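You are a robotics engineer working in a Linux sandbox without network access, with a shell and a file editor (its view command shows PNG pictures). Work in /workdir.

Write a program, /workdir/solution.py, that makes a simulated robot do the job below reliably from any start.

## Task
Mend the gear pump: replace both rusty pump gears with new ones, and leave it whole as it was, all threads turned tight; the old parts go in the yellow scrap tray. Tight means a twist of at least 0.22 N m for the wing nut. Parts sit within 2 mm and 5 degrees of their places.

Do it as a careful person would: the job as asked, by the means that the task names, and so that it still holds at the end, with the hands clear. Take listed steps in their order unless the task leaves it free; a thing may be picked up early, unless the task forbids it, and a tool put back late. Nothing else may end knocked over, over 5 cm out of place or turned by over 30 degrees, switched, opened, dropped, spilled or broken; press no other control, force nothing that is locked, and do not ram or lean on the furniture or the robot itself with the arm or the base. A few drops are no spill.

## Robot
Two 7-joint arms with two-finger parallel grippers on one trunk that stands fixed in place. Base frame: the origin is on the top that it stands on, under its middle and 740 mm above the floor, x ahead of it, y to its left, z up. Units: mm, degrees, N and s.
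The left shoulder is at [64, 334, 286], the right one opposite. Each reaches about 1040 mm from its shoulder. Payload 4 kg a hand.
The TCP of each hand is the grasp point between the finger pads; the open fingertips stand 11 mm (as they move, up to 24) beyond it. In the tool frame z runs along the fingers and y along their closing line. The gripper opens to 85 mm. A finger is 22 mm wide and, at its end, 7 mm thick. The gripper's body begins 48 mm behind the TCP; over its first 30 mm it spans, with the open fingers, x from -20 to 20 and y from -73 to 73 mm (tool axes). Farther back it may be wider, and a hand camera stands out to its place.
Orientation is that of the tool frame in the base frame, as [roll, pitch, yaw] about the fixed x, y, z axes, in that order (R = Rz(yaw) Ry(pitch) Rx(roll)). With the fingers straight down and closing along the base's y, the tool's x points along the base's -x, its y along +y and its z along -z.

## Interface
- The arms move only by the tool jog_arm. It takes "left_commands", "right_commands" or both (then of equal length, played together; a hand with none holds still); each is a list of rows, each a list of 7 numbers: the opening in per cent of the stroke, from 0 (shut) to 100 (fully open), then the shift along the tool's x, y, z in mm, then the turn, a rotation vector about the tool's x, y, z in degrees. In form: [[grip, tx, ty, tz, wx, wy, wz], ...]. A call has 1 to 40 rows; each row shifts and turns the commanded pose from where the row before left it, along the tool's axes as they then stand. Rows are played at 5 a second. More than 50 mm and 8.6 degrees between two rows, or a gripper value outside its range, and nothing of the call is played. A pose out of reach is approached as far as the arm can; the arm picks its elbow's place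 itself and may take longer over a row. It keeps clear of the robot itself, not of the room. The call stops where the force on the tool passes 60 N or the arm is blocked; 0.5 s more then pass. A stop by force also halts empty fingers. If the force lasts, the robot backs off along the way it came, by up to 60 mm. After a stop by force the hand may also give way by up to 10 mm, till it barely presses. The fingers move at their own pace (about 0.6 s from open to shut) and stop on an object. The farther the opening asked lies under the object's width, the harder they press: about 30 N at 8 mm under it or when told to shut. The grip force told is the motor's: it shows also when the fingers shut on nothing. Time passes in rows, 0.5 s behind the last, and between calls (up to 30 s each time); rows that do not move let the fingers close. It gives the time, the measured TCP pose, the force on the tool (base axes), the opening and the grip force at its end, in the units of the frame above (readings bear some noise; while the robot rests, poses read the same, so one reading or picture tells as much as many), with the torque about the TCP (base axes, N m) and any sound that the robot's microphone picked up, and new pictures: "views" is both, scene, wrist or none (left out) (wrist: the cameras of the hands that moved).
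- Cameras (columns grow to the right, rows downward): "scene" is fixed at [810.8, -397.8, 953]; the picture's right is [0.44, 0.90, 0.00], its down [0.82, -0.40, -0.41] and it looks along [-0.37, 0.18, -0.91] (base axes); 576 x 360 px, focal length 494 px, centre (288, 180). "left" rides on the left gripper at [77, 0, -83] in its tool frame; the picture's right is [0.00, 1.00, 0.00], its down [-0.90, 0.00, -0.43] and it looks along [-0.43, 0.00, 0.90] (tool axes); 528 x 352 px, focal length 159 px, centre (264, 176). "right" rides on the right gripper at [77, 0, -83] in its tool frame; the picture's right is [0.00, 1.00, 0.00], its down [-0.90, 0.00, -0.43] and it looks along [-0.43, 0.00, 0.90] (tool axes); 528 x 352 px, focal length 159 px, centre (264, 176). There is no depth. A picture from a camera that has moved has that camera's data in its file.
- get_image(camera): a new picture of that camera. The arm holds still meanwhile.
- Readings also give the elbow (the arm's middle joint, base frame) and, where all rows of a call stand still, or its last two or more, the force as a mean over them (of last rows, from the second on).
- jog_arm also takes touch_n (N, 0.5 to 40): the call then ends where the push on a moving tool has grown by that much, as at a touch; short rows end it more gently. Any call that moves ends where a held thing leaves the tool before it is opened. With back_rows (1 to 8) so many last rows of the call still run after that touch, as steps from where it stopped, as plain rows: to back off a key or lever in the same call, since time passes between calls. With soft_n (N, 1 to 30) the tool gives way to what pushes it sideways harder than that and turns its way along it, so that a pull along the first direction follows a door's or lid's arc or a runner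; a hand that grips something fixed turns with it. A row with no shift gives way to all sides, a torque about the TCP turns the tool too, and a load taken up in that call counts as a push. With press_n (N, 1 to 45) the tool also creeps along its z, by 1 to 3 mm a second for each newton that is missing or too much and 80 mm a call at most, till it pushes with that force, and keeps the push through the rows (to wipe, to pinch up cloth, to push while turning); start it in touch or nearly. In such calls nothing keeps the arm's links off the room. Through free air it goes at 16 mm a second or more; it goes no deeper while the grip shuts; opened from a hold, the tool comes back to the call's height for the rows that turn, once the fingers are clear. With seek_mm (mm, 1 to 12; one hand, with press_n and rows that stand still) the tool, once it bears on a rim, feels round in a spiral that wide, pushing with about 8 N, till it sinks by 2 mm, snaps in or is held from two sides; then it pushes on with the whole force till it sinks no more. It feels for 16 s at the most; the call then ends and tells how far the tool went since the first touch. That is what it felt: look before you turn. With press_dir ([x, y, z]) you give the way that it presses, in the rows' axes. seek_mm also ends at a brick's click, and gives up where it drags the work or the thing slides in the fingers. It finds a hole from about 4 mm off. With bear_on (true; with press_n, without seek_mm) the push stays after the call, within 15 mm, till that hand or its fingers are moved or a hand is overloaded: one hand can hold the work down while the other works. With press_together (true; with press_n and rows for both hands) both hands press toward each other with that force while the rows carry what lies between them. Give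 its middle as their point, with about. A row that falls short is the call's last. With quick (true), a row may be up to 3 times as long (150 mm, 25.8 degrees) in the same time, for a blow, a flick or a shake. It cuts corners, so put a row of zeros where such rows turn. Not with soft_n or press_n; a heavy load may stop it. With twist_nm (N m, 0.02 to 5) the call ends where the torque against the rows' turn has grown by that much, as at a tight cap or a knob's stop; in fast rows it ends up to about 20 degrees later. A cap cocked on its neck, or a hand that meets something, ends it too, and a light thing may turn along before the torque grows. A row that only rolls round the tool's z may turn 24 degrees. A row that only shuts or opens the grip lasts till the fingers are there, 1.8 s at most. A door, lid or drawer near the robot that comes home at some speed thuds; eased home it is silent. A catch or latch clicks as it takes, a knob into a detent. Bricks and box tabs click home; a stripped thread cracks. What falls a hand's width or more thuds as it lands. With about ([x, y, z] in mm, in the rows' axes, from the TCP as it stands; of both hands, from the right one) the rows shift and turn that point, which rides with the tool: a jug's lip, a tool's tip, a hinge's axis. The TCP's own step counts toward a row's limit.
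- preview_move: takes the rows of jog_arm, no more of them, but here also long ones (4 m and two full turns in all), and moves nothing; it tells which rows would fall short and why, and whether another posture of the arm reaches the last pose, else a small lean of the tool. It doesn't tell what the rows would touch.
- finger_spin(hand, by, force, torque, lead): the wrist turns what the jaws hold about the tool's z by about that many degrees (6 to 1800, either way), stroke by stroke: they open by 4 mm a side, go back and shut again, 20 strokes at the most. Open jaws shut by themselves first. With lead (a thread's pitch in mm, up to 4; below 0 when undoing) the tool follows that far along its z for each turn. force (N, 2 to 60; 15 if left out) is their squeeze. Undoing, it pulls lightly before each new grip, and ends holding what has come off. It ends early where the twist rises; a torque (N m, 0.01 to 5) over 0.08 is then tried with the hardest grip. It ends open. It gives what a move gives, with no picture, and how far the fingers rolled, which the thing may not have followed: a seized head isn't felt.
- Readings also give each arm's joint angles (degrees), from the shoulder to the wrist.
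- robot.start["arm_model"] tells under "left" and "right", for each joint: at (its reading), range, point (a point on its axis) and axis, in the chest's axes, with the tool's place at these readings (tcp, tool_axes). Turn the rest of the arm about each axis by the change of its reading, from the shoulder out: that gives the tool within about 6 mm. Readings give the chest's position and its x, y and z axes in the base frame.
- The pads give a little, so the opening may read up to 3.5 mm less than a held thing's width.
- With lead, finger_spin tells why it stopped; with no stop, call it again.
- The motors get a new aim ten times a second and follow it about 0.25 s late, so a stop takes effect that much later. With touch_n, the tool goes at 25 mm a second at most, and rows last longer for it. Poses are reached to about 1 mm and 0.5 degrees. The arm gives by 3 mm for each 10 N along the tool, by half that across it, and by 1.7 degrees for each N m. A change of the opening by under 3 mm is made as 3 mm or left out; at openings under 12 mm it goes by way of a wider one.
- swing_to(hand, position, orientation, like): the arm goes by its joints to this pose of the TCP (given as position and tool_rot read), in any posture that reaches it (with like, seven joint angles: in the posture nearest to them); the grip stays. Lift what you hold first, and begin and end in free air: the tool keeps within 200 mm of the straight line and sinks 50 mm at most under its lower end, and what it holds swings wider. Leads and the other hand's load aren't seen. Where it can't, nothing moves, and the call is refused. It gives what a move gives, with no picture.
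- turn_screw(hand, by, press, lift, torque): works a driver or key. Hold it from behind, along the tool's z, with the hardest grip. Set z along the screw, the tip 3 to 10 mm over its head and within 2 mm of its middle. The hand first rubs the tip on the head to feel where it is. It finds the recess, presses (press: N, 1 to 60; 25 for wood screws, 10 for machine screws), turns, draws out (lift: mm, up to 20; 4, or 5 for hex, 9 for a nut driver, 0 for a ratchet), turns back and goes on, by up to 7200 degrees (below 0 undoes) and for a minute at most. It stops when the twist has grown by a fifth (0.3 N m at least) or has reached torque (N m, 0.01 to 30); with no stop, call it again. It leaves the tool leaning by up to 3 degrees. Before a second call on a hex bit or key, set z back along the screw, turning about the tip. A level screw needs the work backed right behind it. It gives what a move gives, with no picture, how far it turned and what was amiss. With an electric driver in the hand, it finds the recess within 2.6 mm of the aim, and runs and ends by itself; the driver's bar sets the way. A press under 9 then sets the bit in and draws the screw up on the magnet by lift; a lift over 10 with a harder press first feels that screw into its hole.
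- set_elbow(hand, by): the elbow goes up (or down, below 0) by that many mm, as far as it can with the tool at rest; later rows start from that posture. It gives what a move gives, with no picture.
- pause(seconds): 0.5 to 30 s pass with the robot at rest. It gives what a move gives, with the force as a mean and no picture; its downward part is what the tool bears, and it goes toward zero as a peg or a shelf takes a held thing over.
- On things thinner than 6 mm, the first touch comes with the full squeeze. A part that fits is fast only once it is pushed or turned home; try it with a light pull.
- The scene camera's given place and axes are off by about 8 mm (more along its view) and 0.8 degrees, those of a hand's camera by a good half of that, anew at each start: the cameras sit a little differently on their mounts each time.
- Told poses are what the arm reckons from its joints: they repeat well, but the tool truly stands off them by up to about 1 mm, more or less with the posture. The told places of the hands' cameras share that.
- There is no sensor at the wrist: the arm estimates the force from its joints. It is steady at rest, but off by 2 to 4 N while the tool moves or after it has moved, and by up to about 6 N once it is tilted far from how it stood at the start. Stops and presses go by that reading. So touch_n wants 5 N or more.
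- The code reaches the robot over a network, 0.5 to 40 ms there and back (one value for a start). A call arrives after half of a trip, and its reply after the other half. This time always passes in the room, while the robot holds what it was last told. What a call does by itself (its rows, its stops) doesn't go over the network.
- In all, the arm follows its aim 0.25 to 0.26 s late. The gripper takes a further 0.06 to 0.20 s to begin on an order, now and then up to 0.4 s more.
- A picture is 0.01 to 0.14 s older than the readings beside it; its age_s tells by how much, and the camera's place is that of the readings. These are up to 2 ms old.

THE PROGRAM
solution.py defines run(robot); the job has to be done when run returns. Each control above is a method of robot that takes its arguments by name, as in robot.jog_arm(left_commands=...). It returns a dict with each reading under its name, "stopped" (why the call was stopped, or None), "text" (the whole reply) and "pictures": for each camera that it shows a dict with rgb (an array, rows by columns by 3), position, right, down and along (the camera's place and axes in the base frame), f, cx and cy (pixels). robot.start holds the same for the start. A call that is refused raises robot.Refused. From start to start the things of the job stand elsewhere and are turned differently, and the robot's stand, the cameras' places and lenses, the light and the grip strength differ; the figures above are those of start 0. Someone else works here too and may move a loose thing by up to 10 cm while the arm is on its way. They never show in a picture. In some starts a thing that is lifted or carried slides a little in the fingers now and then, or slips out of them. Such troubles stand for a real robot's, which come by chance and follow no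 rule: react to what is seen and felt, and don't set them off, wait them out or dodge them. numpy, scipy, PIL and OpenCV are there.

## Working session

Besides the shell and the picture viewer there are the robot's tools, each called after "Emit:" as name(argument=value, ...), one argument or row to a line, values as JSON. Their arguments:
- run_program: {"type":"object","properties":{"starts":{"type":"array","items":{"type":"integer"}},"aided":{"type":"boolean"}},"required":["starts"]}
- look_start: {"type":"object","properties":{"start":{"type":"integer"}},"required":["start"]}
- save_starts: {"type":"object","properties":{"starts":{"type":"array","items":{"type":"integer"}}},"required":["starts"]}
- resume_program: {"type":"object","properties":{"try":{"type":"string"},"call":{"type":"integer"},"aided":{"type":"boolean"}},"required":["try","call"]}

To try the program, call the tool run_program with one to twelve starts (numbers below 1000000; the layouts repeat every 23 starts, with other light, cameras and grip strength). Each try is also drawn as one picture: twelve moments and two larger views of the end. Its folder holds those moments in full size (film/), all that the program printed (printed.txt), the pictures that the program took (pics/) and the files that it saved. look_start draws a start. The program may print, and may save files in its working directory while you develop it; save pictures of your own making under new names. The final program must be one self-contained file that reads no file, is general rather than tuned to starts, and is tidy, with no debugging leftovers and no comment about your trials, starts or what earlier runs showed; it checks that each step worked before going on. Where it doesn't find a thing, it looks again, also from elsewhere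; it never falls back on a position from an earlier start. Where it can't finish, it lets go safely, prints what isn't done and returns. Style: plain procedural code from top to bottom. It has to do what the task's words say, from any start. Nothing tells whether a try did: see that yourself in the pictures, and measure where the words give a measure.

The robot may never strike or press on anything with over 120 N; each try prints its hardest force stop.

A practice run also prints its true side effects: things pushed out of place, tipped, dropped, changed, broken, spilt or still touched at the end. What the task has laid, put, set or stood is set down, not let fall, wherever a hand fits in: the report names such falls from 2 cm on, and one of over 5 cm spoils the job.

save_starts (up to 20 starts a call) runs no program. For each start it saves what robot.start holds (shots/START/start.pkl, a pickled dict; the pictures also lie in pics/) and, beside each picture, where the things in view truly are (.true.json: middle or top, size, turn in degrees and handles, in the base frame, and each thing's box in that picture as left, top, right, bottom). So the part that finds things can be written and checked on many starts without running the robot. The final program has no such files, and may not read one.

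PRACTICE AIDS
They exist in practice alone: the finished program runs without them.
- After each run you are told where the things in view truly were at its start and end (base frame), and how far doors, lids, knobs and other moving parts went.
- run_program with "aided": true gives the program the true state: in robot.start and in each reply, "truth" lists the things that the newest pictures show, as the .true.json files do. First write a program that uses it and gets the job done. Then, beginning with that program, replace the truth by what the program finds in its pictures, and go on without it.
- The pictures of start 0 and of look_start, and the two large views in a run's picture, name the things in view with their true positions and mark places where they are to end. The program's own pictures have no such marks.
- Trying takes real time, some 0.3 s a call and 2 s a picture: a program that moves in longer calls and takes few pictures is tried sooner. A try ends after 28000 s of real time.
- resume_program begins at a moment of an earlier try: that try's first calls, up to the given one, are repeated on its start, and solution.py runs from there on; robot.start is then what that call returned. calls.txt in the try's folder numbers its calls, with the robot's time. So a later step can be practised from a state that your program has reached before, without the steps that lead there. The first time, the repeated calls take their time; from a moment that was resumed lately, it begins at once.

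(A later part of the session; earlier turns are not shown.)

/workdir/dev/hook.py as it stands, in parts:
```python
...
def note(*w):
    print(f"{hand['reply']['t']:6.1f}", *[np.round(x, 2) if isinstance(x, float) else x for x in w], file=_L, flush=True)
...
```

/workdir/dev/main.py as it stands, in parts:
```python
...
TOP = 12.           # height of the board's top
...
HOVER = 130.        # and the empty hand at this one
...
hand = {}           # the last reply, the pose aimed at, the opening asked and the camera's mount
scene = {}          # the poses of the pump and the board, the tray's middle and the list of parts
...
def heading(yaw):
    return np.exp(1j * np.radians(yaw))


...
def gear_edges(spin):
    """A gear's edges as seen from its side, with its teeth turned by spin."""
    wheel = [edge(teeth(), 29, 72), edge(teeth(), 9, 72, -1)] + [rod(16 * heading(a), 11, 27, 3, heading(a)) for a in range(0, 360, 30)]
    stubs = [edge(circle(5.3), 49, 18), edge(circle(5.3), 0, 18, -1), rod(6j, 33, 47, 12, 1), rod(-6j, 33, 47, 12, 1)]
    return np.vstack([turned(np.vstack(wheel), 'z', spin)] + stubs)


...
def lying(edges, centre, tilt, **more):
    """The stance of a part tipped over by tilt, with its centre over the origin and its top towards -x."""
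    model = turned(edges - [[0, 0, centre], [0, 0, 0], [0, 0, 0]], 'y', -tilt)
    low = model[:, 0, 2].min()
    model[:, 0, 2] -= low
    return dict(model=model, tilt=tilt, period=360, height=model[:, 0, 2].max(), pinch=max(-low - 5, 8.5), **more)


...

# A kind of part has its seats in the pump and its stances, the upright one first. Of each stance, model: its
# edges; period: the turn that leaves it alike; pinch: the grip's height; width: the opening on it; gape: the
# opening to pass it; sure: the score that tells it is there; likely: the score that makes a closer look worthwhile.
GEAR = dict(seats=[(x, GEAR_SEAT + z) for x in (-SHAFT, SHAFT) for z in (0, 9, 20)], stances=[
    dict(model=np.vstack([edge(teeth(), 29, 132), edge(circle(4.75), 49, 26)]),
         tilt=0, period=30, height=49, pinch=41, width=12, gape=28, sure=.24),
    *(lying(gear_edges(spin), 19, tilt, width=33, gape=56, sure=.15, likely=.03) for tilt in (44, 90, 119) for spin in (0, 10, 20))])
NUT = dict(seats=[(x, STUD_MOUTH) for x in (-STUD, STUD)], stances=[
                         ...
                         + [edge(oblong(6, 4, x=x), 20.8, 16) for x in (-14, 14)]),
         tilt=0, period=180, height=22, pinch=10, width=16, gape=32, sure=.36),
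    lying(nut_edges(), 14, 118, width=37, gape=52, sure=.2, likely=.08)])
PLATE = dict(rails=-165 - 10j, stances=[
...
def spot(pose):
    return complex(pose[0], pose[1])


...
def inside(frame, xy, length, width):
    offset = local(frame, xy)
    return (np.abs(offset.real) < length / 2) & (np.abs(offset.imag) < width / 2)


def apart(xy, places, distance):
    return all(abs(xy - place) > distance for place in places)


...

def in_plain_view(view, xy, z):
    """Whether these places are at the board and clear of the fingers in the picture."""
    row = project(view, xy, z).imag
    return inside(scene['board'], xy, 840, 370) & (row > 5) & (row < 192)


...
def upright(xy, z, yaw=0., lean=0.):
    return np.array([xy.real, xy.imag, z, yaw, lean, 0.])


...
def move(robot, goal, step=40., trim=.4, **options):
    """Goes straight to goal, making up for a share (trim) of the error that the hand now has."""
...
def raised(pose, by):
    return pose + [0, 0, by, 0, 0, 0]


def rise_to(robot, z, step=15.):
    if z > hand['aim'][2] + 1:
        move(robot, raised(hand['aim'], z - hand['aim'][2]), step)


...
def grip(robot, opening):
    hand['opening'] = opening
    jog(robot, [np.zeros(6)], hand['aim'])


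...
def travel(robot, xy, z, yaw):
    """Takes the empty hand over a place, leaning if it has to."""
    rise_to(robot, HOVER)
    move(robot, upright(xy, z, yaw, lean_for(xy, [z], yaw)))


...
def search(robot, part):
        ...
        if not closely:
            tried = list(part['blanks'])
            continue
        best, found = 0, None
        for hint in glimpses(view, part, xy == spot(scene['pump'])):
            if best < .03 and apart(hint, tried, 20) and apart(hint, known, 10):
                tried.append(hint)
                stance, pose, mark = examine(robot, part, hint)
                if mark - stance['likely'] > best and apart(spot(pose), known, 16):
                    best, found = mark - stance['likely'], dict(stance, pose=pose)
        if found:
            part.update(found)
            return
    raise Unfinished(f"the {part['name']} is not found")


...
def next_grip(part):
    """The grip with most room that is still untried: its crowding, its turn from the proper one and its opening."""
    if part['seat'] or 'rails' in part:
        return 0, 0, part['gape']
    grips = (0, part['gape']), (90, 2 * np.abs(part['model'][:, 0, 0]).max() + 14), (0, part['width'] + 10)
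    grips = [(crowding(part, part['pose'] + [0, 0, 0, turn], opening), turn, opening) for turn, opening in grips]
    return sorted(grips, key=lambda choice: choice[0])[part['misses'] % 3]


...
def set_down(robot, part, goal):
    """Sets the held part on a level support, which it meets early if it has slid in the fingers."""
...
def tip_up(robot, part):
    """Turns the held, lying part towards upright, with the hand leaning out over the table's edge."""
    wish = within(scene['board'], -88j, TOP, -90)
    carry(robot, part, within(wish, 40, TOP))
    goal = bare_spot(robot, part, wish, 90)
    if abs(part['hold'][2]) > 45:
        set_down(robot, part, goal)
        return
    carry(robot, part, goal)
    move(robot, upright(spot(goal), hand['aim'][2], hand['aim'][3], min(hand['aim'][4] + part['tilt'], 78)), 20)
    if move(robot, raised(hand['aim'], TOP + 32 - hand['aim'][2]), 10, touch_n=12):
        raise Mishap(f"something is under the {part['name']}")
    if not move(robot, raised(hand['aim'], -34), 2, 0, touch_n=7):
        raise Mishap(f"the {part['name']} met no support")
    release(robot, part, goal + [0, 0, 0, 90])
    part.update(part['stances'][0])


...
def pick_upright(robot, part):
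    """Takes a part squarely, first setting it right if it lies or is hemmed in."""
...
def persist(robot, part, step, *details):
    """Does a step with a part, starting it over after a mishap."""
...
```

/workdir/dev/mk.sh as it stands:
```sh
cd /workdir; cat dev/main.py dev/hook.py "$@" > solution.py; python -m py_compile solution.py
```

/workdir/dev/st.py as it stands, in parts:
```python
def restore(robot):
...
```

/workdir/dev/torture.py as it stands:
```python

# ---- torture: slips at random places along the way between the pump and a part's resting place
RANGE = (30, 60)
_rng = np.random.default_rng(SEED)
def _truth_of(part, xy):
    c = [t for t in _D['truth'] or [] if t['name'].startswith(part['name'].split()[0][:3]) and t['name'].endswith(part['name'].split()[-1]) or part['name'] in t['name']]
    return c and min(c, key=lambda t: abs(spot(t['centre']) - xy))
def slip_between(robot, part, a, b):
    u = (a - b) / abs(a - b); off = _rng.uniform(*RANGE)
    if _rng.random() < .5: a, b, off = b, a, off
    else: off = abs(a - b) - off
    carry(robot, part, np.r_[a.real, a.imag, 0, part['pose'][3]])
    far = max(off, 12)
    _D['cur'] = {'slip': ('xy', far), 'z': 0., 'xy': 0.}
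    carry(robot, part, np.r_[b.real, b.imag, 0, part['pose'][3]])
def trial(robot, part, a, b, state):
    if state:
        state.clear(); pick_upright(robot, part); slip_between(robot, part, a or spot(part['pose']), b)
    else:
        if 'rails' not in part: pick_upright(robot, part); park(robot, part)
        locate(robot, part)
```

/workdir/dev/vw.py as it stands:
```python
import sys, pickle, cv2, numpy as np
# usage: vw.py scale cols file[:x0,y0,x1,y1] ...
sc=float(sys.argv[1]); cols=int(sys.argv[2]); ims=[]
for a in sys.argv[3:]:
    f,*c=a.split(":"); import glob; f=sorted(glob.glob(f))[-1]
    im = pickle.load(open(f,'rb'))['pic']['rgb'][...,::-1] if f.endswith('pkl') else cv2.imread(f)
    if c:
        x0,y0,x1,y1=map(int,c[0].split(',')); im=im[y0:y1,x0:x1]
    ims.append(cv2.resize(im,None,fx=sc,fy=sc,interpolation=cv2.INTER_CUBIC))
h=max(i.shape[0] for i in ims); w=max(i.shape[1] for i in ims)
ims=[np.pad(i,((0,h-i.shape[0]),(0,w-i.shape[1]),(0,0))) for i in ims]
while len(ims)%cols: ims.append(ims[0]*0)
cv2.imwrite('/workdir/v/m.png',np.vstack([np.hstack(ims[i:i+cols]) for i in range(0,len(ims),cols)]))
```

Emit:
run_program(
  starts=[2009,2010,2011,2012,2013,2014,2015,2016,2017,2018,2019,2020],
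)

```text
start 2009: the program ran to its end; ended at 946 s after 656 calls; force stops 0; side effects: none; picture: runs/038_start2009/film.png
truly, at the start (base frame, mm): new pump gear middle [625.0, -334.0, 37.0], turned 6.0 degrees; new pump gear middle [591.0, -246.0, 37.0], turned 98.0 degrees; bronze wear plate middle [475.0, -183.0, 64.0], turned 0.0 degrees; red pump cover middle [475.0, -183.0, 79.0], turned 0.0 degrees; wing nut middle [432.0, -183.0, 97.0], turned 0.0 degrees; wing nut middle [518.0, -183.0, 97.0], turned 0.0 degrees; scrap top [690.0, -140.0, 16.0], turned 0.0 degrees; gear pump leaflet middle [373.0, 98.0, 133.0], turned 0.0 degrees; red pump body middle [475.0, -183.0, 56.0], turned 0.0 degrees; yellow scrap tray middle [690.0, -140.0, 26.0], turned 0.0 degrees; gear pump job board middle [475.0, -195.0, 11.0], turned 0.0 degrees
truly, at the end (base frame, mm): new pump gear middle [489.0, -184.0, 56.0], turned 16.0 degrees; new pump gear middle [459.0, -184.0, 56.0], turned 90.0 degrees; bronze wear plate middle [474.0, -184.0, 64.0], turned 1.0 degrees; red pump cover middle [474.0, -184.0, 79.0], turned 0.0 degrees; wing nut middle [431.0, -184.0, 97.0], turned -59.0 degrees; wing nut middle [517.0, -183.0, 97.0], turned -45.0 degrees; rusty pump gear middle [646.0, -151.0, 41.0], turned 0.0 degrees; rusty pump gear middle [672.0, -110.0, 41.0], turned 14.0 degrees; scrap top [690.0, -140.0, 16.0], turned 0.0 degrees; red pump body middle [474.0, -184.0, 56.0], turned 0.0 degrees; gear pump job board middle [475.0, -195.0, 11.0], turned 0.0 degrees; yellow scrap tray middle [690.0, -140.0, 26.0], turned 0.0 degrees; gear pump leaflet middle [373.0, 98.0, 133.0], turned 0.0 degrees
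The pump is mended.
t 946.2

start 2010: the program ran to its end; ended at 1169 s after 750 calls; force stops 0; side effects: none; picture: runs/038_start2010/film.png
truly, at the start (base frame, mm): new pump gear middle [553.0, -296.0, 37.0], turned -147.0 degrees; new pump gear middle [622.0, -341.0, 37.0], turned 172.0 degrees; bronze wear plate middle [475.0, -183.0, 64.0], turned 0.0 degrees; red pump cover middle [475.0, -183.0, 79.0], turned 0.0 degrees; wing nut middle [432.0, -183.0, 97.0], turned 0.0 degrees; wing nut middle [518.0, -183.0, 97.0], turned 0.0 degrees; scrap top [690.0, -140.0, 16.0], turned 0.0 degrees; gear pump leaflet middle [444.0, 81.0, 133.0], turned -1.0 degrees; red pump body middle [475.0, -183.0, 56.0], turned 0.0 degrees; gear pump job board middle [475.0, -195.0, 11.0], turned 0.0 degrees
truly, at the end (base frame, mm): new pump gear middle [460.0, -183.0, 56.0], turned -149.0 degrees; new pump gear middle [490.0, -184.0, 56.0], turned -165.0 degrees; bronze wear plate middle [475.0, -183.0, 64.0], turned 0.0 degrees; red pump cover middle [475.0, -183.0, 79.0], turned 0.0 degrees; wing nut middle [432.0, -183.0, 97.0], turned -41.0 degrees; wing nut middle [518.0, -184.0, 97.0], turned -41.0 degrees; rusty pump gear middle [646.0, -170.0, 41.0], turned 1.0 degrees; rusty pump gear middle [654.0, -121.0, 41.0], turned 15.0 degrees; scrap top [690.0, -140.0, 16.0], turned 0.0 degrees; red pump body middle [475.0, -183.0, 56.0], turned 0.0 degrees; gear pump job board middle [475.0, -195.0, 11.0], turned 0.0 degrees; gear pump leaflet middle [444.0, 81.0, 133.0], turned -1.0 degrees; yellow scrap tray middle [690.0, -140.0, 26.0], turned 0.0 degrees
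cover: stopped in row 8 (right hand): the held thing left the tool; the commanded pose is now the measured one
cover: stopped in row 1 (right hand): the held thing left the tool; the commanded pose is now the measured one
cover: stopped in row 6 (right hand): the held thing left the tool; the commanded pose is now the measured one
The pump is mended.
t 1168.7

start 2011: the program ran to its end; ended at 1124 s after 753 calls; force stops 0; side effects: none; picture: runs/038_start2011/film.png
truly, at the start (base frame, mm): new pump gear middle [350.0, -152.0, 37.0], turned -99.0 degrees; new pump gear middle [535.0, -332.0, 37.0], turned -31.0 degrees; bronze wear plate middle [475.0, -183.0, 64.0], turned 0.0 degrees; red pump cover middle [475.0, -183.0, 79.0], turned 0.0 degrees; wing nut middle [432.0, -183.0, 97.0], turned 0.0 degrees; wing nut middle [518.0, -183.0, 97.0], turned 0.0 degrees; scrap top [690.0, -140.0, 16.0], turned 0.0 degrees; gear pump leaflet middle [527.0, 106.0, 133.0], turned 2.0 degrees; red pump body middle [475.0, -183.0, 56.0], turned 0.0 degrees; gear pump job board middle [475.0, -195.0, 11.0], turned 0.0 degrees; yellow scrap tray middle [690.0, -140.0, 26.0], turned 0.0 degrees
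truly, at the end (base frame, mm): new pump gear middle [489.0, -184.0, 56.0], turned -104.0 degrees; new pump gear middle [459.0, -184.0, 56.0], turned -89.0 degrees; bronze wear plate middle [474.0, -184.0, 64.0], turned 0.0 degrees; red pump cover middle [474.0, -184.0, 79.0], turned 1.0 degrees; wing nut middle [431.0, -184.0, 97.0], turned -30.0 degrees; wing nut middle [517.0, -183.0, 97.0], turned -15.0 degrees; rusty pump gear middle [646.0, -150.0, 41.0], turned 1.0 degrees; rusty pump gear middle [670.0, -110.0, 41.0], turned 15.0 degrees; scrap top [690.0, -140.0, 16.0], turned 0.0 degrees; red pump body middle [474.0, -184.0, 56.0], turned 0.0 degrees; gear pump job board middle [475.0, -195.0, 11.0], turned 0.0 degrees; yellow scrap tray middle [690.0, -140.0, 26.0], turned 0.0 degrees; gear pump leaflet middle [527.0, 106.0, 133.0], turned 2.0 degrees
new gear: the new gear has moved
The pump is mended.
t 1124.5

start 2012: the program ran to its end; ended at 935 s after 657 calls; force stops 0; side effects: none; picture: runs/038_start2012/film.png
truly, at the start (base frame, mm): new pump gear middle [720.0, -330.0, 37.0], turned -41.0 degrees; new pump gear middle [631.0, -291.0, 37.0], turned 131.0 degrees; bronze wear plate middle [525.0, -183.0, 64.0], turned 0.0 degrees; red pump cover middle [525.0, -183.0, 79.0], turned 0.0 degrees; wing nut middle [482.0, -183.0, 97.0], turned 0.0 degrees; wing nut middle [568.0, -183.0, 97.0], turned 0.0 degrees; scrap top [740.0, -140.0, 16.0], turned 0.0 degrees; gear pump leaflet middle [583.0, 109.0, 133.0], turned 4.0 degrees; red pump body middle [525.0, -183.0, 56.0], turned 0.0 degrees; gear pump job board middle [525.0, -195.0, 11.0], turned 0.0 degrees; yellow scrap tray middle [740.0, -140.0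, 26.0], turned 0.0 degrees
truly, at the end (base frame, mm): new pump gear middle [540.0, -183.0, 56.0], turned -16.0 degrees; new pump gear middle [510.0, -183.0, 56.0], turned 121.0 degrees; bronze wear plate middle [525.0, -182.0, 64.0], turned 0.0 degrees; red pump cover middle [525.0, -183.0, 79.0], turned 0.0 degrees; wing nut middle [482.0, -183.0, 97.0], turned -37.0 degrees; wing nut middle [568.0, -183.0, 97.0], turned -32.0 degrees; rusty pump gear middle [696.0, -167.0, 41.0], turned -6.0 degrees; rusty pump gear middle [701.0, -121.0, 41.0], turned 14.0 degrees; scrap top [740.0, -140.0, 16.0], turned 0.0 degrees; red pump body middle [525.0, -183.0, 56.0], turned 0.0 degrees; gear pump job board middle [525.0, -195.0, 11.0], turned 0.0 degrees; yellow scrap tray middle [740.0, -140.0, 26.0], turned 0.0 degrees; gear pump leaflet middle [583.0, 109.0, 133.0], turned 4.0 degrees
The pump is mended.
t 934.9

start 2013: the program ran to its end; ended at 927 s after 630 calls; force stops 0; side effects: none; picture: runs/038_start2013/film.png
truly, at the start (base frame, mm): new pump gear middle [503.0, -332.0, 37.0], turned -175.0 degrees; new pump gear middle [592.0, -256.0, 37.0], turned -128.0 degrees; bronze wear plate middle [475.0, -183.0, 64.0], turned 0.0 degrees; red pump cover middle [475.0, -183.0, 79.0], turned 0.0 degrees; wing nut middle [432.0, -183.0, 97.0], turned 0.0 degrees; wing nut middle [518.0, -183.0, 97.0], turned 0.0 degrees; scrap top [690.0, -140.0, 16.0], turned 0.0 degrees; gear pump leaflet middle [510.0, 108.0, 133.0], turned 7.0 degrees; red pump body middle [475.0, -183.0, 56.0], turned 0.0 degrees; yellow scrap tray middle [690.0, -140.0, 26.0], turned 0.0 degrees; gear pump job board middle [475.0, -195.0, 11.0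], turned 0.0 degrees
truly, at the end (base frame, mm): new pump gear middle [489.0, -183.0, 56.0], turned 167.0 degrees; new pump gear middle [459.0, -183.0, 56.0], turned -121.0 degrees; bronze wear plate middle [475.0, -183.0, 64.0], turned 0.0 degrees; red pump cover middle [474.0, -183.0, 79.0], turned 1.0 degrees; wing nut middle [431.0, -183.0, 97.0], turned -39.0 degrees; wing nut middle [517.0, -183.0, 97.0], turned -28.0 degrees; rusty pump gear middle [645.0, -155.0, 41.0], turned 0.0 degrees; rusty pump gear middle [669.0, -113.0, 41.0], turned 15.0 degrees; scrap top [690.0, -140.0, 16.0], turned 0.0 degrees; red pump body middle [474.0, -183.0, 56.0], turned 0.0 degrees; gear pump job board middle [474.0, -195.0, 11.0], turned 0.0 degrees; yellow scrap tray middle [690.0, -140.0, 26.0], turned 0.0 degrees; gear pump leaflet middle [510.0, 108.0, 133.0], turned 7.0 degrees
The pump is mended.
t 926.5

start 2014: the program ran to its end; ended at 3509 s after 1921 calls; force stops 0; side effects: gp gear0 on the floor; picture: runs/038_start2014/film.png
truly, at the start (base frame, mm): new pump gear middle [351.0, -185.0, 37.0], turned -152.0 degrees; new pump gear middle [502.0, -295.0, 37.0], turned 136.0 degrees; bronze wear plate middle [475.0, -183.0, 64.0], turned 0.0 degrees; red pump cover middle [475.0, -183.0, 79.0], turned 0.0 degrees; wing nut middle [432.0, -183.0, 97.0], turned 0.0 degrees; wing nut middle [518.0, -183.0, 97.0], turned 0.0 degrees; scrap top [690.0, -140.0, 16.0], turned 0.0 degrees; gear pump leaflet middle [408.0, 78.0, 133.0], turned 0.0 degrees; red pump body middle [475.0, -183.0, 56.0], turned 0.0 degrees; gear pump job board middle [475.0, -195.0, 11.0], turned 0.0 degrees; yellow scrap tray middle [690.0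, -140.0, 26.0], turned 0.0 degrees
truly, at the end (base frame, mm): new pump gear middle [430.0, -397.0, -723.0], turned 25.0 degrees; new pump gear middle [460.0, -184.0, 56.0], turned 150.0 degrees; bronze wear plate middle [310.0, -204.0, 26.0], turned 0.0 degrees; red pump cover middle [311.0, -119.0, 33.0], turned 0.0 degrees; wing nut middle [540.0, -77.0, 23.0], turned 2.0 degrees; wing nut middle [409.0, -78.0, 23.0], turned 1.0 degrees; rusty pump gear middle [644.0, -159.0, 41.0], turned 0.0 degrees; rusty pump gear middle [664.0, -115.0, 41.0], turned 15.0 degrees; scrap top [690.0, -140.0, 16.0], turned 0.0 degrees; gear pump leaflet middle [407.0, 89.0, 133.0], turned 3.0 degrees; red pump body middle [475.0, -184.0, 56.0], turned 0.0 degrees; gear pump job board middle [475.0, -195.0, 11.0], turned 0.0 degrees
new gear: the new gear has moved
new gear: the arm fell short of its aim
new gear: the arm fell short of its aim
new gear: the arm fell short of its aim
new gear: the arm fell short of its aim
new gear: the arm fell short of its aim
new gear: the hand met something over the new gear
new gear: the fingers met something at the new gear
new gear: the hand met something over the new gear
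new gear: the hand met something over the new gear
new gear: the arm fell short of its aim
new gear: the arm fell short of its aim
The job is not finished, as the new gear could not be handled. Still to do: put the new gears in; put the wear plate and the cover back; tighten the wing nuts; see that the rusty gears are still in the tray
t 3508.8

start 2015: the program ran to its end; ended at 995 s after 679 calls; force stops 0; side effects: none; picture: runs/038_start2015/film.png
truly, at the start (base frame, mm): new pump gear middle [486.0, -297.0, 37.0], turned -28.0 degrees; new pump gear middle [756.0, -298.0, 37.0], turned 156.0 degrees; bronze wear plate middle [475.0, -183.0, 64.0], turned 0.0 degrees; red pump cover middle [475.0, -183.0, 79.0], turned 0.0 degrees; wing nut middle [432.0, -183.0, 97.0], turned 0.0 degrees; wing nut middle [518.0, -183.0, 97.0], turned 0.0 degrees; scrap top [690.0, -140.0, 16.0], turned 0.0 degrees; gear pump leaflet middle [419.0, 114.0, 133.0], turned -12.0 degrees; red pump body middle [475.0, -183.0, 56.0], turned 0.0 degrees; yellow scrap tray middle [690.0, -140.0, 26.0], turned 0.0 degrees; gear pump job board middle [475.0, -195.0, 11.0], turned 0.0 degrees
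truly, at the end (base frame, mm): new pump gear middle [459.0, -183.0, 56.0], turned -30.0 degrees; new pump gear middle [489.0, -183.0, 56.0], turned 136.0 degrees; bronze wear plate middle [475.0, -183.0, 64.0], turned 0.0 degrees; red pump cover middle [475.0, -182.0, 79.0], turned 0.0 degrees; wing nut middle [431.0, -183.0, 97.0], turned -35.0 degrees; wing nut middle [517.0, -183.0, 97.0], turned -32.0 degrees; rusty pump gear middle [646.0, -153.0, 41.0], turned 1.0 degrees; rusty pump gear middle [656.0, -107.0, 41.0], turned 14.0 degrees; scrap top [690.0, -140.0, 16.0], turned 0.0 degrees; red pump body middle [474.0, -183.0, 56.0], turned 0.0 degrees; gear pump job board middle [475.0, -195.0, 11.0], turned 0.0 degrees; yellow scrap tray middle [690.0, -140.0, 26.0], turned 0.0 degrees; gear pump leaflet middle [419.0, 114.0, 133.0], turned -12.0 degrees
cover: stopped in row 5 (right hand): the held thing left the tool; the commanded pose is now the measured one
The pump is mended.
t 995.1

start 2016: the program ran to its end; ended at 924 s after 639 calls; force stops 0; side effects: none; picture: runs/038_start2016/film.png
truly, at the start (base frame, mm): new pump gear middle [499.0, -305.0, 37.0], turned -63.0 degrees; new pump gear middle [769.0, -238.0, 37.0], turned -2.0 degrees; bronze wear plate middle [475.0, -183.0, 64.0], turned 0.0 degrees; red pump cover middle [475.0, -183.0, 79.0], turned 0.0 degrees; wing nut middle [432.0, -183.0, 97.0], turned 0.0 degrees; wing nut middle [518.0, -183.0, 97.0], turned 0.0 degrees; scrap top [690.0, -140.0, 16.0], turned 0.0 degrees; gear pump leaflet middle [406.0, 123.0, 133.0], turned 14.0 degrees; red pump body middle [475.0, -183.0, 56.0], turned 0.0 degrees; yellow scrap tray middle [690.0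, -140.0, 26.0], turned 0.0 degrees; gear pump job board middle [475.0, -195.0, 11.0], turned 0.0 degrees
truly, at the end (base frame, mm): new pump gear middle [460.0, -184.0, 56.0], turned -60.0 degrees; bronze wear plate middle [475.0, -184.0, 64.0], turned 0.0 degrees; red pump cover middle [475.0, -184.0, 79.0], turned -1.0 degrees; wing nut middle [432.0, -184.0, 97.0], turned -33.0 degrees; wing nut middle [518.0, -184.0, 97.0], turned -27.0 degrees; rusty pump gear middle [646.0, -170.0, 41.0], turned 0.0 degrees; rusty pump gear middle [646.0, -123.0, 41.0], turned 14.0 degrees; scrap top [690.0, -140.0, 16.0], turned 0.0 degrees; red pump body middle [475.0, -184.0, 56.0], turned 0.0 degrees; gear pump job board middle [475.0, -195.0, 11.0], turned 0.0 degrees; yellow scrap tray middle [690.0, -140.0, 26.0], turned 0.0 degrees; gear pump leaflet middle [406.0, 123.0, 133.0], turned 14.0 degrees
The pump is mended.
t 923.6

start 2017: the program ran to its end; ended at 1014 s after 692 calls; force stops 0; side effects: none; picture: runs/038_start2017/film.png
truly, at the start (base frame, mm): new pump gear middle [597.0, -296.0, 37.0], turned -61.0 degrees; new pump gear middle [737.0, -259.0, 37.0], turned -78.0 degrees; bronze wear plate middle [475.0, -183.0, 64.0], turned 0.0 degrees; red pump cover middle [475.0, -183.0, 79.0], turned 0.0 degrees; wing nut middle [432.0, -183.0, 97.0], turned 0.0 degrees; wing nut middle [518.0, -183.0, 97.0], turned 0.0 degrees; scrap top [690.0, -140.0, 16.0], turned 0.0 degrees; gear pump leaflet middle [465.0, 113.0, 133.0], turned 12.0 degrees; red pump body middle [475.0, -183.0, 56.0], turned 0.0 degrees; yellow scrap tray middle [690.0, -140.0, 26.0], turned 0.0 degrees; gear pump job board middle [475.0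, -195.0, 11.0], turned 0.0 degrees
truly, at the end (base frame, mm): new pump gear middle [460.0, -183.0, 56.0], turned 31.0 degrees; new pump gear middle [490.0, -183.0, 56.0], turned -105.0 degrees; bronze wear plate middle [476.0, -183.0, 64.0], turned 0.0 degrees; red pump cover middle [476.0, -183.0, 79.0], turned 0.0 degrees; wing nut middle [432.0, -183.0, 97.0], turned -44.0 degrees; wing nut middle [518.0, -183.0, 97.0], turned -36.0 degrees; rusty pump gear middle [646.0, -145.0, 41.0], turned 0.0 degrees; rusty pump gear middle [694.0, -166.0, 41.0], turned 15.0 degrees; scrap top [690.0, -140.0, 16.0], turned 0.0 degrees; red pump body middle [475.0, -183.0, 56.0], turned 0.0 degrees; gear pump job board middle [475.0, -195.0, 11.0], turned 0.0 degrees; yellow scrap tray middle [690.0, -140.0, 26.0], turned 0.0 degrees; gear pump leaflet middle [465.0, 113.0, 133.0], turned 12.0 degrees
new gear: the new gear has moved
The pump is mended.
t 1013.5

start 2018: the program ran to its end; ended at 917 s after 632 calls; force stops 0; side effects: none; picture: runs/038_start2018/film.png
truly, at the start (base frame, mm): new pump gear middle [468.0, -285.0, 37.0], turned -2.0 degrees; new pump gear middle [752.0, -232.0, 37.0], turned 9.0 degrees; bronze wear plate middle [475.0, -183.0, 64.0], turned 0.0 degrees; red pump cover middle [475.0, -183.0, 79.0], turned 0.0 degrees; wing nut middle [432.0, -183.0, 97.0], turned 0.0 degrees; wing nut middle [518.0, -183.0, 97.0], turned 0.0 degrees; scrap top [690.0, -140.0, 16.0], turned 0.0 degrees; gear pump leaflet middle [440.0, 88.0, 133.0], turned -4.0 degrees; red pump body middle [475.0, -183.0, 56.0], turned 0.0 degrees; yellow scrap tray middle [690.0, -140.0, 26.0], turned 0.0 degrees; gear pump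 job board middle [475.0, -195.0, 11.0], turned 0.0 degrees
truly, at the end (base frame, mm): new pump gear middle [460.0, -184.0, 56.0], turned 4.0 degrees; new pump gear middle [490.0, -184.0, 56.0], turned 12.0 degrees; bronze wear plate middle [475.0, -184.0, 64.0], turned 0.0 degrees; red pump cover middle [475.0, -184.0, 79.0], turned 0.0 degrees; wing nut middle [431.0, -184.0, 97.0], turned -33.0 degrees; wing nut middle [517.0, -184.0, 97.0], turned -31.0 degrees; rusty pump gear middle [646.0, -158.0, 41.0], turned 0.0 degrees; rusty pump gear middle [670.0, -116.0, 41.0], turned 14.0 degrees; scrap top [690.0, -140.0, 16.0], turned 0.0 degrees; red pump body middle [474.0, -184.0, 56.0], turned 0.0 degrees; gear pump job board middle [475.0, -195.0, 11.0], turned 0.0 degrees; gear pump leaflet middle [440.0, 88.0, 133.0], turned -4.0 degrees; yellow scrap tray middle [690.0, -140.0, 26.0], turned 0.0 degrees
The pump is mended.
t 917.3

start 2019: the program ran to its end; ended at 934 s after 659 calls; force stops 0; side effects: none; picture: runs/038_start2019/film.png
truly, at the start (base frame, mm): new pump gear middle [583.0, -240.0, 37.0], turned 166.0 degrees; new pump gear middle [751.0, -268.0, 37.0], turned -101.0 degrees; bronze wear plate middle [475.0, -183.0, 64.0], turned 0.0 degrees; red pump cover middle [475.0, -183.0, 79.0], turned 0.0 degrees; wing nut middle [432.0, -183.0, 97.0], turned 0.0 degrees; wing nut middle [518.0, -183.0, 97.0], turned 0.0 degrees; scrap top [690.0, -140.0, 16.0], turned 0.0 degrees; gear pump leaflet middle [563.0, 92.0, 133.0], turned 3.0 degrees; red pump body middle [475.0, -183.0, 56.0], turned 0.0 degrees; gear pump job board middle [475.0, -195.0, 11.0], turned 0.0 degrees; yellow scrap tray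 middle [690.0, -140.0, 26.0], turned 0.0 degrees
truly, at the end (base frame, mm): new pump gear middle [460.0, -184.0, 56.0], turned -180.0 degrees; new pump gear middle [490.0, -183.0, 56.0], turned -104.0 degrees; bronze wear plate middle [475.0, -183.0, 64.0], turned 0.0 degrees; red pump cover middle [475.0, -184.0, 79.0], turned 0.0 degrees; wing nut middle [432.0, -184.0, 97.0], turned -41.0 degrees; wing nut middle [518.0, -183.0, 97.0], turned -32.0 degrees; rusty pump gear middle [646.0, -152.0, 41.0], turned -1.0 degrees; rusty pump gear middle [672.0, -113.0, 41.0], turned 15.0 degrees; scrap top [690.0, -140.0, 16.0], turned 0.0 degrees; red pump body middle [475.0, -183.0, 56.0], turned 0.0 degrees; gear pump job board middle [475.0, -195.0, 11.0], turned 0.0 degrees; yellow scrap tray middle [690.0, -140.0, 26.0], turned 0.0 degrees; gear pump leaflet middle [563.0, 92.0, 133.0], turned 3.0 degrees
wing nut: the wing nut has moved
The pump is mended.
t 934.1

start 2020: the program ran to its end; ended at 1016 s after 684 calls; force stops 0; side effects: none; picture: runs/038_start2020/film.png
truly, at the start (base frame, mm): new pump gear middle [551.0, -341.0, 37.0], turned -6.0 degrees; new pump gear middle [730.0, -328.0, 37.0], turned 158.0 degrees; bronze wear plate middle [475.0, -183.0, 64.0], turned 0.0 degrees; red pump cover middle [475.0, -183.0, 79.0], turned 0.0 degrees; wing nut middle [432.0, -183.0, 97.0], turned 0.0 degrees; wing nut middle [518.0, -183.0, 97.0], turned 0.0 degrees; scrap top [690.0, -140.0, 16.0], turned 0.0 degrees; gear pump leaflet middle [444.0, 84.0, 133.0], turned -1.0 degrees; red pump body middle [475.0, -183.0, 56.0], turned 0.0 degrees; gear pump job board middle [475.0, -195.0, 11.0], turned 0.0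 degrees; yellow scrap tray middle [690.0, -140.0, 26.0], turned 0.0 degrees
truly, at the end (base frame, mm): new pump gear middle [460.0, -184.0, 56.0], turned 0.0 degrees; new pump gear middle [490.0, -184.0, 56.0], turned 135.0 degrees; bronze wear plate middle [475.0, -183.0, 64.0], turned 0.0 degrees; red pump cover middle [475.0, -184.0, 79.0], turned 0.0 degrees; wing nut middle [431.0, -184.0, 97.0], turned -30.0 degrees; wing nut middle [517.0, -184.0, 97.0], turned -27.0 degrees; rusty pump gear middle [646.0, -170.0, 41.0], turned 1.0 degrees; rusty pump gear middle [651.0, -124.0, 41.0], turned 15.0 degrees; scrap top [690.0, -140.0, 16.0], turned 0.0 degrees; red pump body middle [474.0, -184.0, 56.0], turned 0.0 degrees; gear pump job board middle [475.0, -195.0, 11.0], turned 0.0 degrees; gear pump leaflet middle [444.0, 84.0, 133.0], turned -1.0 degrees; yellow scrap tray middle [690.0, -140.0, 26.0], turned 0.0 degrees
cover: stopped in row 5 (right hand): the held thing left the tool; the commanded pose is now the measured one
The pump is mended.
t 1016.1
```

```bash
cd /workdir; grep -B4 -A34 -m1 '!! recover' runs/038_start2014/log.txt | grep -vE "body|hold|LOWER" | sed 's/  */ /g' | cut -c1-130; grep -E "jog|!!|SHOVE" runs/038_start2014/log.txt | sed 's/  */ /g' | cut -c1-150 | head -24
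```

```text
 520.2 == put_in new gear
 522.6 s048 sight gear [474.8 -79.3 12. 0.1] 0.65 
 526.5 s049 pick gear [477.4 -81.3 7.2 0.1] 0.04 
 526.5 !! recover new gear [ 475. -79.6 74.9 -179.9 -0.1 0. ] 28.9
 532.0 s051 scan gear [ 422.1 -198.3 30. 9.3] 0.17 
 537.7 s055 EXAMINE (445-104j) 119 [ 451.1 -98.5 12. -139.9] 0.11 None
 547.7 s056 pick gear 119 [ 450.8 -98.6 10.7 -139.9] 0.25 
 554.0 !! recover new gear [ 454.8 -97.1 32.2 -229.9 0.2 -0.9] 35.4
 562.3 s058 scan gear [ 476.7 -153.3 50. 25.6] 0.16 
 567.9 s062 EXAMINE (455-109j) 119 [ 457. -104. 12. -129.3] 0.08 None
 577.7 s063 pick gear 119 [ 455.2 -102.4 6.5 -129.3] 0.22 
 583.9 !! recover new gear [ 457.9 -105.4 36.7 -219.4 -0.1 -0. ] 34.3
 588.4 !! recover new gear [ 456.5 -104.2 119.3 -219.4 -0.1 -0.1] 51.3
 593.5 s065 scan gear [ 477.8 -154.3 50. 22.1] 0.15 
 599.1 s069 EXAMINE (456-107j) 119 [ 459.3 -103.1 12. -126.1] 0.08 None
 609.2 s070 pick gear 119 [ 462.5 -102.3 14.9 -126.1] 0.18 
 615.0 !! recover new gear [ 460.5 -105.1 36.3 -216.3 0.2 -0.2] 34.3
 618.9 !! recover new gear [ 459.2 -102.9 119.6 -216.2 0.2 -0.2] 51.3
 623.7 s072 scan gear [ 473.5 -170.9 60. -1.8] 0.16 
 629.5 s076 EXAMINE (458-106j) 119 [ 461.3 -101.3 12. -125.4] 0.08 None
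 652.6 SHOVE new gear [471.4 -98.6]
 655.4 s077 scan gear [ 499.6 -119.5 12. 18.1] 0.15 
 661.0 s081 EXAMINE (499-113j) 119 [ 500.2 -106.4 12. -89.5] 0.13 None
 677.9 s082 pick gear 119 [ 501.2 -107.7 14.6 -89.5] 0.55 
 710.3 s084 sight gear [ 476.7 -290. 12. 5.4] 0.09 
 711.4 s085 scan gear [ 472. -206.2 60. 12.9] 0.18 
 717.6 s089 EXAMINE (473-323j) 90 [ 474.5 -326.2 12. -78.9] -0.02 None
 717.6 jog peer-move [286.9, -459.1, 145.4] [-0.4, 0.9, -0.5] 0.04 51.3 ['heard: thud']
 729.1 s093 EXAMINE (349-359j) 90 [ 358.3 -335.5 0. -89.6] -0.25 None
 746.7 s097 EXAMINE (413-329j) 90 [ 431. -334.1 0. -89.9] -0.18 None
 759.3 s098 scan gear [ 485.7 -208.7 30. 2.9] 0.15 
 766.4 s102 EXAMINE (451-360j) 90 [ 471.4 -333.5 0. -2.8] -0.16 None
 786.8 s106 EXAMINE (511-328j) 90 [ 485.9 -333.6 0. -90.2] -0.13 None
 805.5 s110 EXAMINE (547-330j) 90 [ 525.3 -334.1 0. -90.4] -0.14 None
 526.5 !! recover new gear [ 475. -79.6 74.9 -179.9 -0.1 0. ] 28.9
 554.0 !! recover new gear [ 454.8 -97.1 32.2 -229.9 0.2 -0.9] 35.4
 583.9 !! recover new gear [ 457.9 -105.4 36.7 -219.4 -0.1 -0. ] 34.3
 588.4 !! recover new gear [ 456.5 -104.2 119.3 -219.4 -0.1 -0.1] 51.3
 615.0 !! recover new gear [ 460.5 -105.1 36.3 -216.3 0.2 -0.2] 34.3
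 618.9 !! recover new gear [ 459.2 -102.9 119.6 -216.2 0.2 -0.2] 51.3
 652.6 SHOVE new gear [471.4 -98.6]
 717.6 jog peer-move [286.9, -459.1, 145.4] [-0.4, 0.9, -0.5] 0.04 51.3 ['heard: thud']
1182.5 !! recover new gear [610.1 17.8 119.9 1.6 -0.1 0.1] 56.4
1485.7 !! recover new gear [ 611.2 6.8 44.8 -266. 0.1 0.1] 74.5
1648.2 SHOVE new gear [ 492.3 -255.9]
1836.5 SHOVE new gear [ 505.5 -249.7]
2177.2 !! recover new gear [610.6 11.8 94.3 6.3 0.4 -0.1] 56.1
2302.4 SHOVE new gear [ 516.9 -240.3]
2669.4 !! recover new gear [611.5 15.7 94.9 8. 0. -0.2] 56.1
2798.8 SHOVE new gear [ 474.3 -226.9]
3132.6 jog peer-move [161.8, -112.4, 145.2] [-0.8, 0.7, 0.4] -0.15 40.1 ['right hand out of reach, approached as far as the arm can: row 3 (row 3: joi
3148.5 !! recover new gear [ 168.2 -110.9 130.6 -166.4 24.1 0.1] 40.1
3492.8 jog peer-move [160.7, -102.1, 145.1] [0.0, 0.7, 0.0] -0.03 40.1 ['right hand out of reach, approached as far as the arm can: row 4 (row 4: join
```

```bash
cd /workdir && R=runs/038_start2014; python dev/vw.py 1.5 4 "$R/s056*:154,60,374,280" "$R/s082*:154,60,374,280" "$R/s083*:154,60,374,280" "$R/s084*:154,0,374,220" "$R/s085*:154,0,374,220" "$R/s086*:154,0,374,220" "$R/s087*:154,60,374,280" "$R/s089*:154,0,374,220"; grep -E "^ *(54[5-9]|55[0-9]|57[7-9]|58[0-9])\." $R/log.txt | wc -l; awk '$0 ~ /t *=? *(69[0-9]|70[0-9])/' $R/calls.txt | head -3; head -3 $R/calls.txt | cut -c1-200
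```

```text
5
1 2.1 s jog_arm
2 18.0 s swing_to
3 21.2 s jog_arm
```

View /workdir/v/m.png

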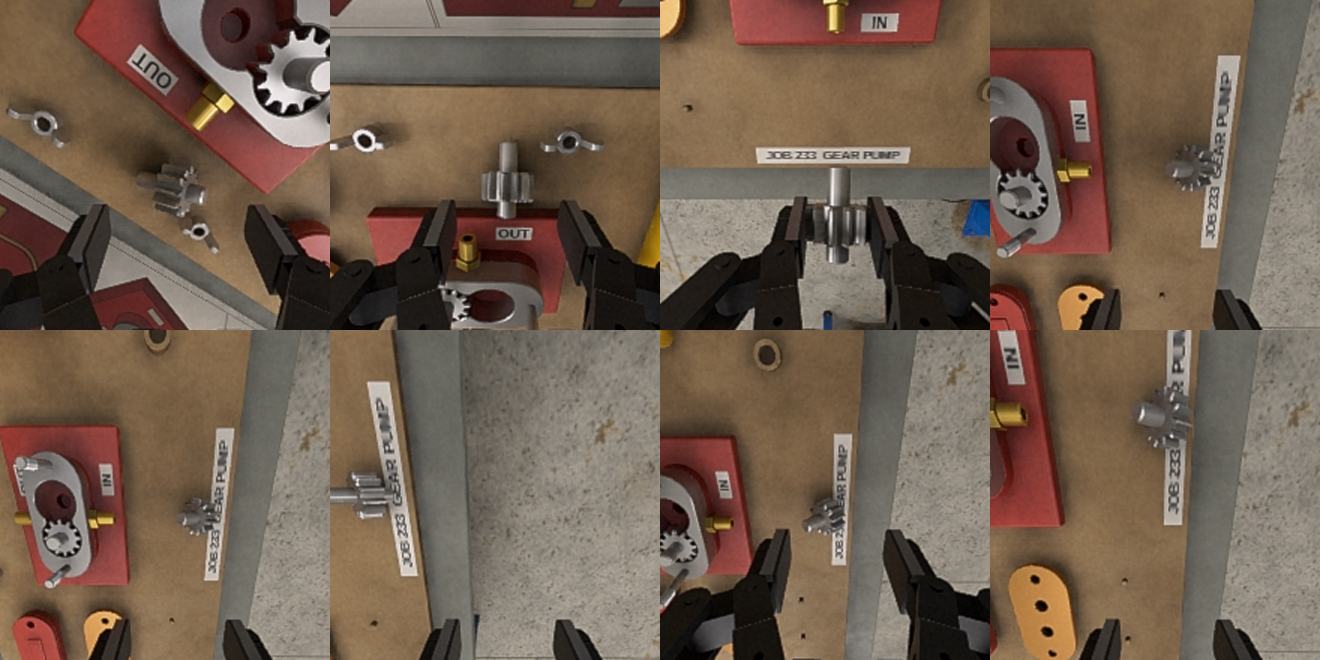

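```bash
cd /workdir && python - <<'E'
s=open('dev/main.py').read()
def rep(a,b):
    global s
    assert s.count(a)==1,(s.count(a),a)
    s=s.replace(a,b)
rep("""    *(lying(gear_edges(spin), 19, tilt, width=33, gape=56, sure=.15, likely=.03) for tilt in (44, 90, 119) for spin in (0, 10, 20))])""",
"""    *(lying(gear_edges(spin), 19, tilt, width=33, gape=56, sure=.15, likely=.03, righting=righting, endwise=tilt <= 90)
      for tilt, righting in ((44, 44), (90, 90), (119, 29)) for spin in (0, 10, 20))])""")
rep("sure=.2, likely=.08)])","sure=.2, likely=.08, righting=118, endwise=True)])")
rep("gape=28, sure=.24),","gape=28, sure=.24, endwise=True),")
rep("gape=32, sure=.36),","gape=32, sure=.36, endwise=True),")
a=s[s.index("# A kind of part has"):s.index("GEAR = dict(seats")]
rep(a,"""# A kind of part has its seats in the pump or its rails on the board, and its stances, the upright one first.
# Of each stance,
#   model: its edges                            period: the turn that leaves it alike
#   pinch: the grip's height                    width: the opening on it
#   gape: the opening to pass it                endwise: whether it may be taken by its ends
#   sure: the score that tells it is there      likely: the score that is worth a closer look
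#   righting: the tilt to take off it to reach its next stance
""")
rep("""for turn, opening in grips]
    return sorted(grips, key=lambda choice: choice[0])[part['misses'] % 3]""","""
             for turn, opening in grips if part['endwise'] or not turn]
    return sorted(grips, key=lambda choice: choice[0])[part['misses'] % len(grips)]""")
s=s.replace("turn, opening) \n","turn, opening)\n")
rep("min(hand['aim'][4] + part['tilt'], 78)","min(hand['aim'][4] + part['righting'], 78)")
rep("""def in_plain_view(view, xy, z):""","""def at_board(xy):
    return inside(scene['board'], xy, 840, 370)


def in_plain_view(view, xy, z):""")
rep("return inside(scene['board'], xy, 840, 370) & (row","return at_board(xy) & (row")
rep("> best and apart(spot(pose), known, 16):","> best and apart(spot(pose), known, 16) and at_board(spot(pose)):")
open('dev/main.py','w').write(s)
E
cat > dev/x8.py <<'E'

# ---- topple a new gear again and again, and right it
def topple(robot, part):
    xy = spot(part['pose']); way = heading((180 if xy.real > 525 else 0) + _rng.uniform(0, 14) * (-1 if xy.real > 525 else 1))
    hand['opening'] = 0; travel(robot, xy - 35 * way, HOVER, -180)
    move(robot, raised(hand['aim'], 58 - HOVER), 15)
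    try: move(robot, upright(xy + 5 * way, 58, -180), _rng.uniform(15, 40))
    except Mishap: pass
    rise_to(robot, HOVER); grip(robot, 40); part['astray'] = True; note('SLIP toppled')
def stand(robot, part):
    pick_upright(robot, part); set_down(robot, part, np.r_[_rng.choice([490, 570]), -285, TOP, _rng.uniform(0, 30)])
def mend(robot, to_do):
    P = restore(robot); gear = P[6]
    persist(robot, P[3], locate)
    persist(robot, gear, stand)
    for k in range(12):
        topple(robot, gear); persist(robot, gear, stand)
E
grep -n -A8 "^def next_grip" dev/main.py; sh dev/mk.sh dev/inj.py dev/st.py dev/torture.py dev/x8.py && echo ok
```

```text
880:def next_grip(part):
881-    """The grip with most room that is still untried: its crowding, its turn from the proper one and its opening."""
882-    if part['seat'] or 'rails' in part:
883-        return 0, 0, part['gape']
884-    grips = (0, part['gape']), (90, 2 * np.abs(part['model'][:, 0, 0]).max() + 14), (0, part['width'] + 10)
885-    grips = [(crowding(part, part['pose'] + [0, 0, 0, turn], opening), turn, opening)
886-             for turn, opening in grips if part['endwise'] or not turn]
887-    return sorted(grips, key=lambda choice: choice[0])[part['misses'] % len(grips)]
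888-
ok
```

Emit:
resume_program(
  try="026_start1034",
  call=251,
  aided=true,
)

```text
start 1034: the program ran to its end; ended at 2168 s after 1008 calls; force stops 0; side effects: none; picture: runs/039_start1034/film.png
truly, at the start (base frame, mm): new pump gear middle [695.0, -261.0, 37.0], turned 119.0 degrees; new pump gear middle [688.0, -340.0, 37.0], turned 130.0 degrees; bronze wear plate middle [525.0, -183.0, 64.0], turned 0.0 degrees; red pump cover middle [525.0, -183.0, 79.0], turned 0.0 degrees; wing nut middle [482.0, -183.0, 97.0], turned 0.0 degrees; wing nut middle [568.0, -183.0, 97.0], turned 0.0 degrees; scrap top [740.0, -140.0, 16.0], turned 0.0 degrees; gear pump leaflet middle [633.0, 120.0, 133.0], turned 8.0 degrees; red pump body middle [525.0, -183.0, 56.0], turned 0.0 degrees; gear pump job board middle [525.0, -195.0, 11.0], turned 0.0 degrees
truly, at the end (base frame, mm): new pump gear middle [524.0, -285.0, 37.0], turned 102.0 degrees; new pump gear middle [688.0, -340.0, 37.0], turned 130.0 degrees; bronze wear plate middle [362.0, -205.0, 26.0], turned 0.0 degrees; red pump cover middle [360.0, -120.0, 33.0], turned 0.0 degrees; wing nut middle [526.0, -79.0, 23.0], turned -13.0 degrees; wing nut middle [591.0, -80.0, 23.0], turned -4.0 degrees; rusty pump gear middle [470.0, -260.0, 28.0], turned -100.0 degrees; rusty pump gear middle [537.0, -184.0, 68.0], turned 27.0 degrees; scrap top [741.0, -141.0, 16.0], turned 0.0 degrees; red pump body middle [525.0, -184.0, 56.0], turned 0.0 degrees; gear pump job board middle [525.0, -195.0, 11.0], turned 0.0 degrees; yellow scrap tray middle [741.0, -141.0, 26.0], turned 0.0 degrees; gear pump leaflet middle [633.0, 120.0, 133.0], turned 8.0 degrees
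new gear: stopped in row 4 (right hand): the held thing left the tool; the commanded pose is now the measured one
new gear: the fingers met something at the new gear
new gear: the fingers met something at the new gear
new gear: something is under the new gear
new gear: something is under the new gear
new gear: something is under the new gear
new gear: something is under the new gear
new gear: something is under the new gear
new gear: something is under the new gear
new gear: something is under the new gear
new gear: something is under the new gear
new gear: something is under the new gear
new gear: something is under the new gear
new gear: something is under the new gear
new gear: something is under the new gear
new gear: something is under the new gear
The job is not finished, as the new gear could not be handled. Still to do: open the pump; put the rusty gears in the tray; put the new gears in; put the wear plate and the cover back; tighten the wing nuts; see that the rusty gears are still in the tray
t 2168.3
```

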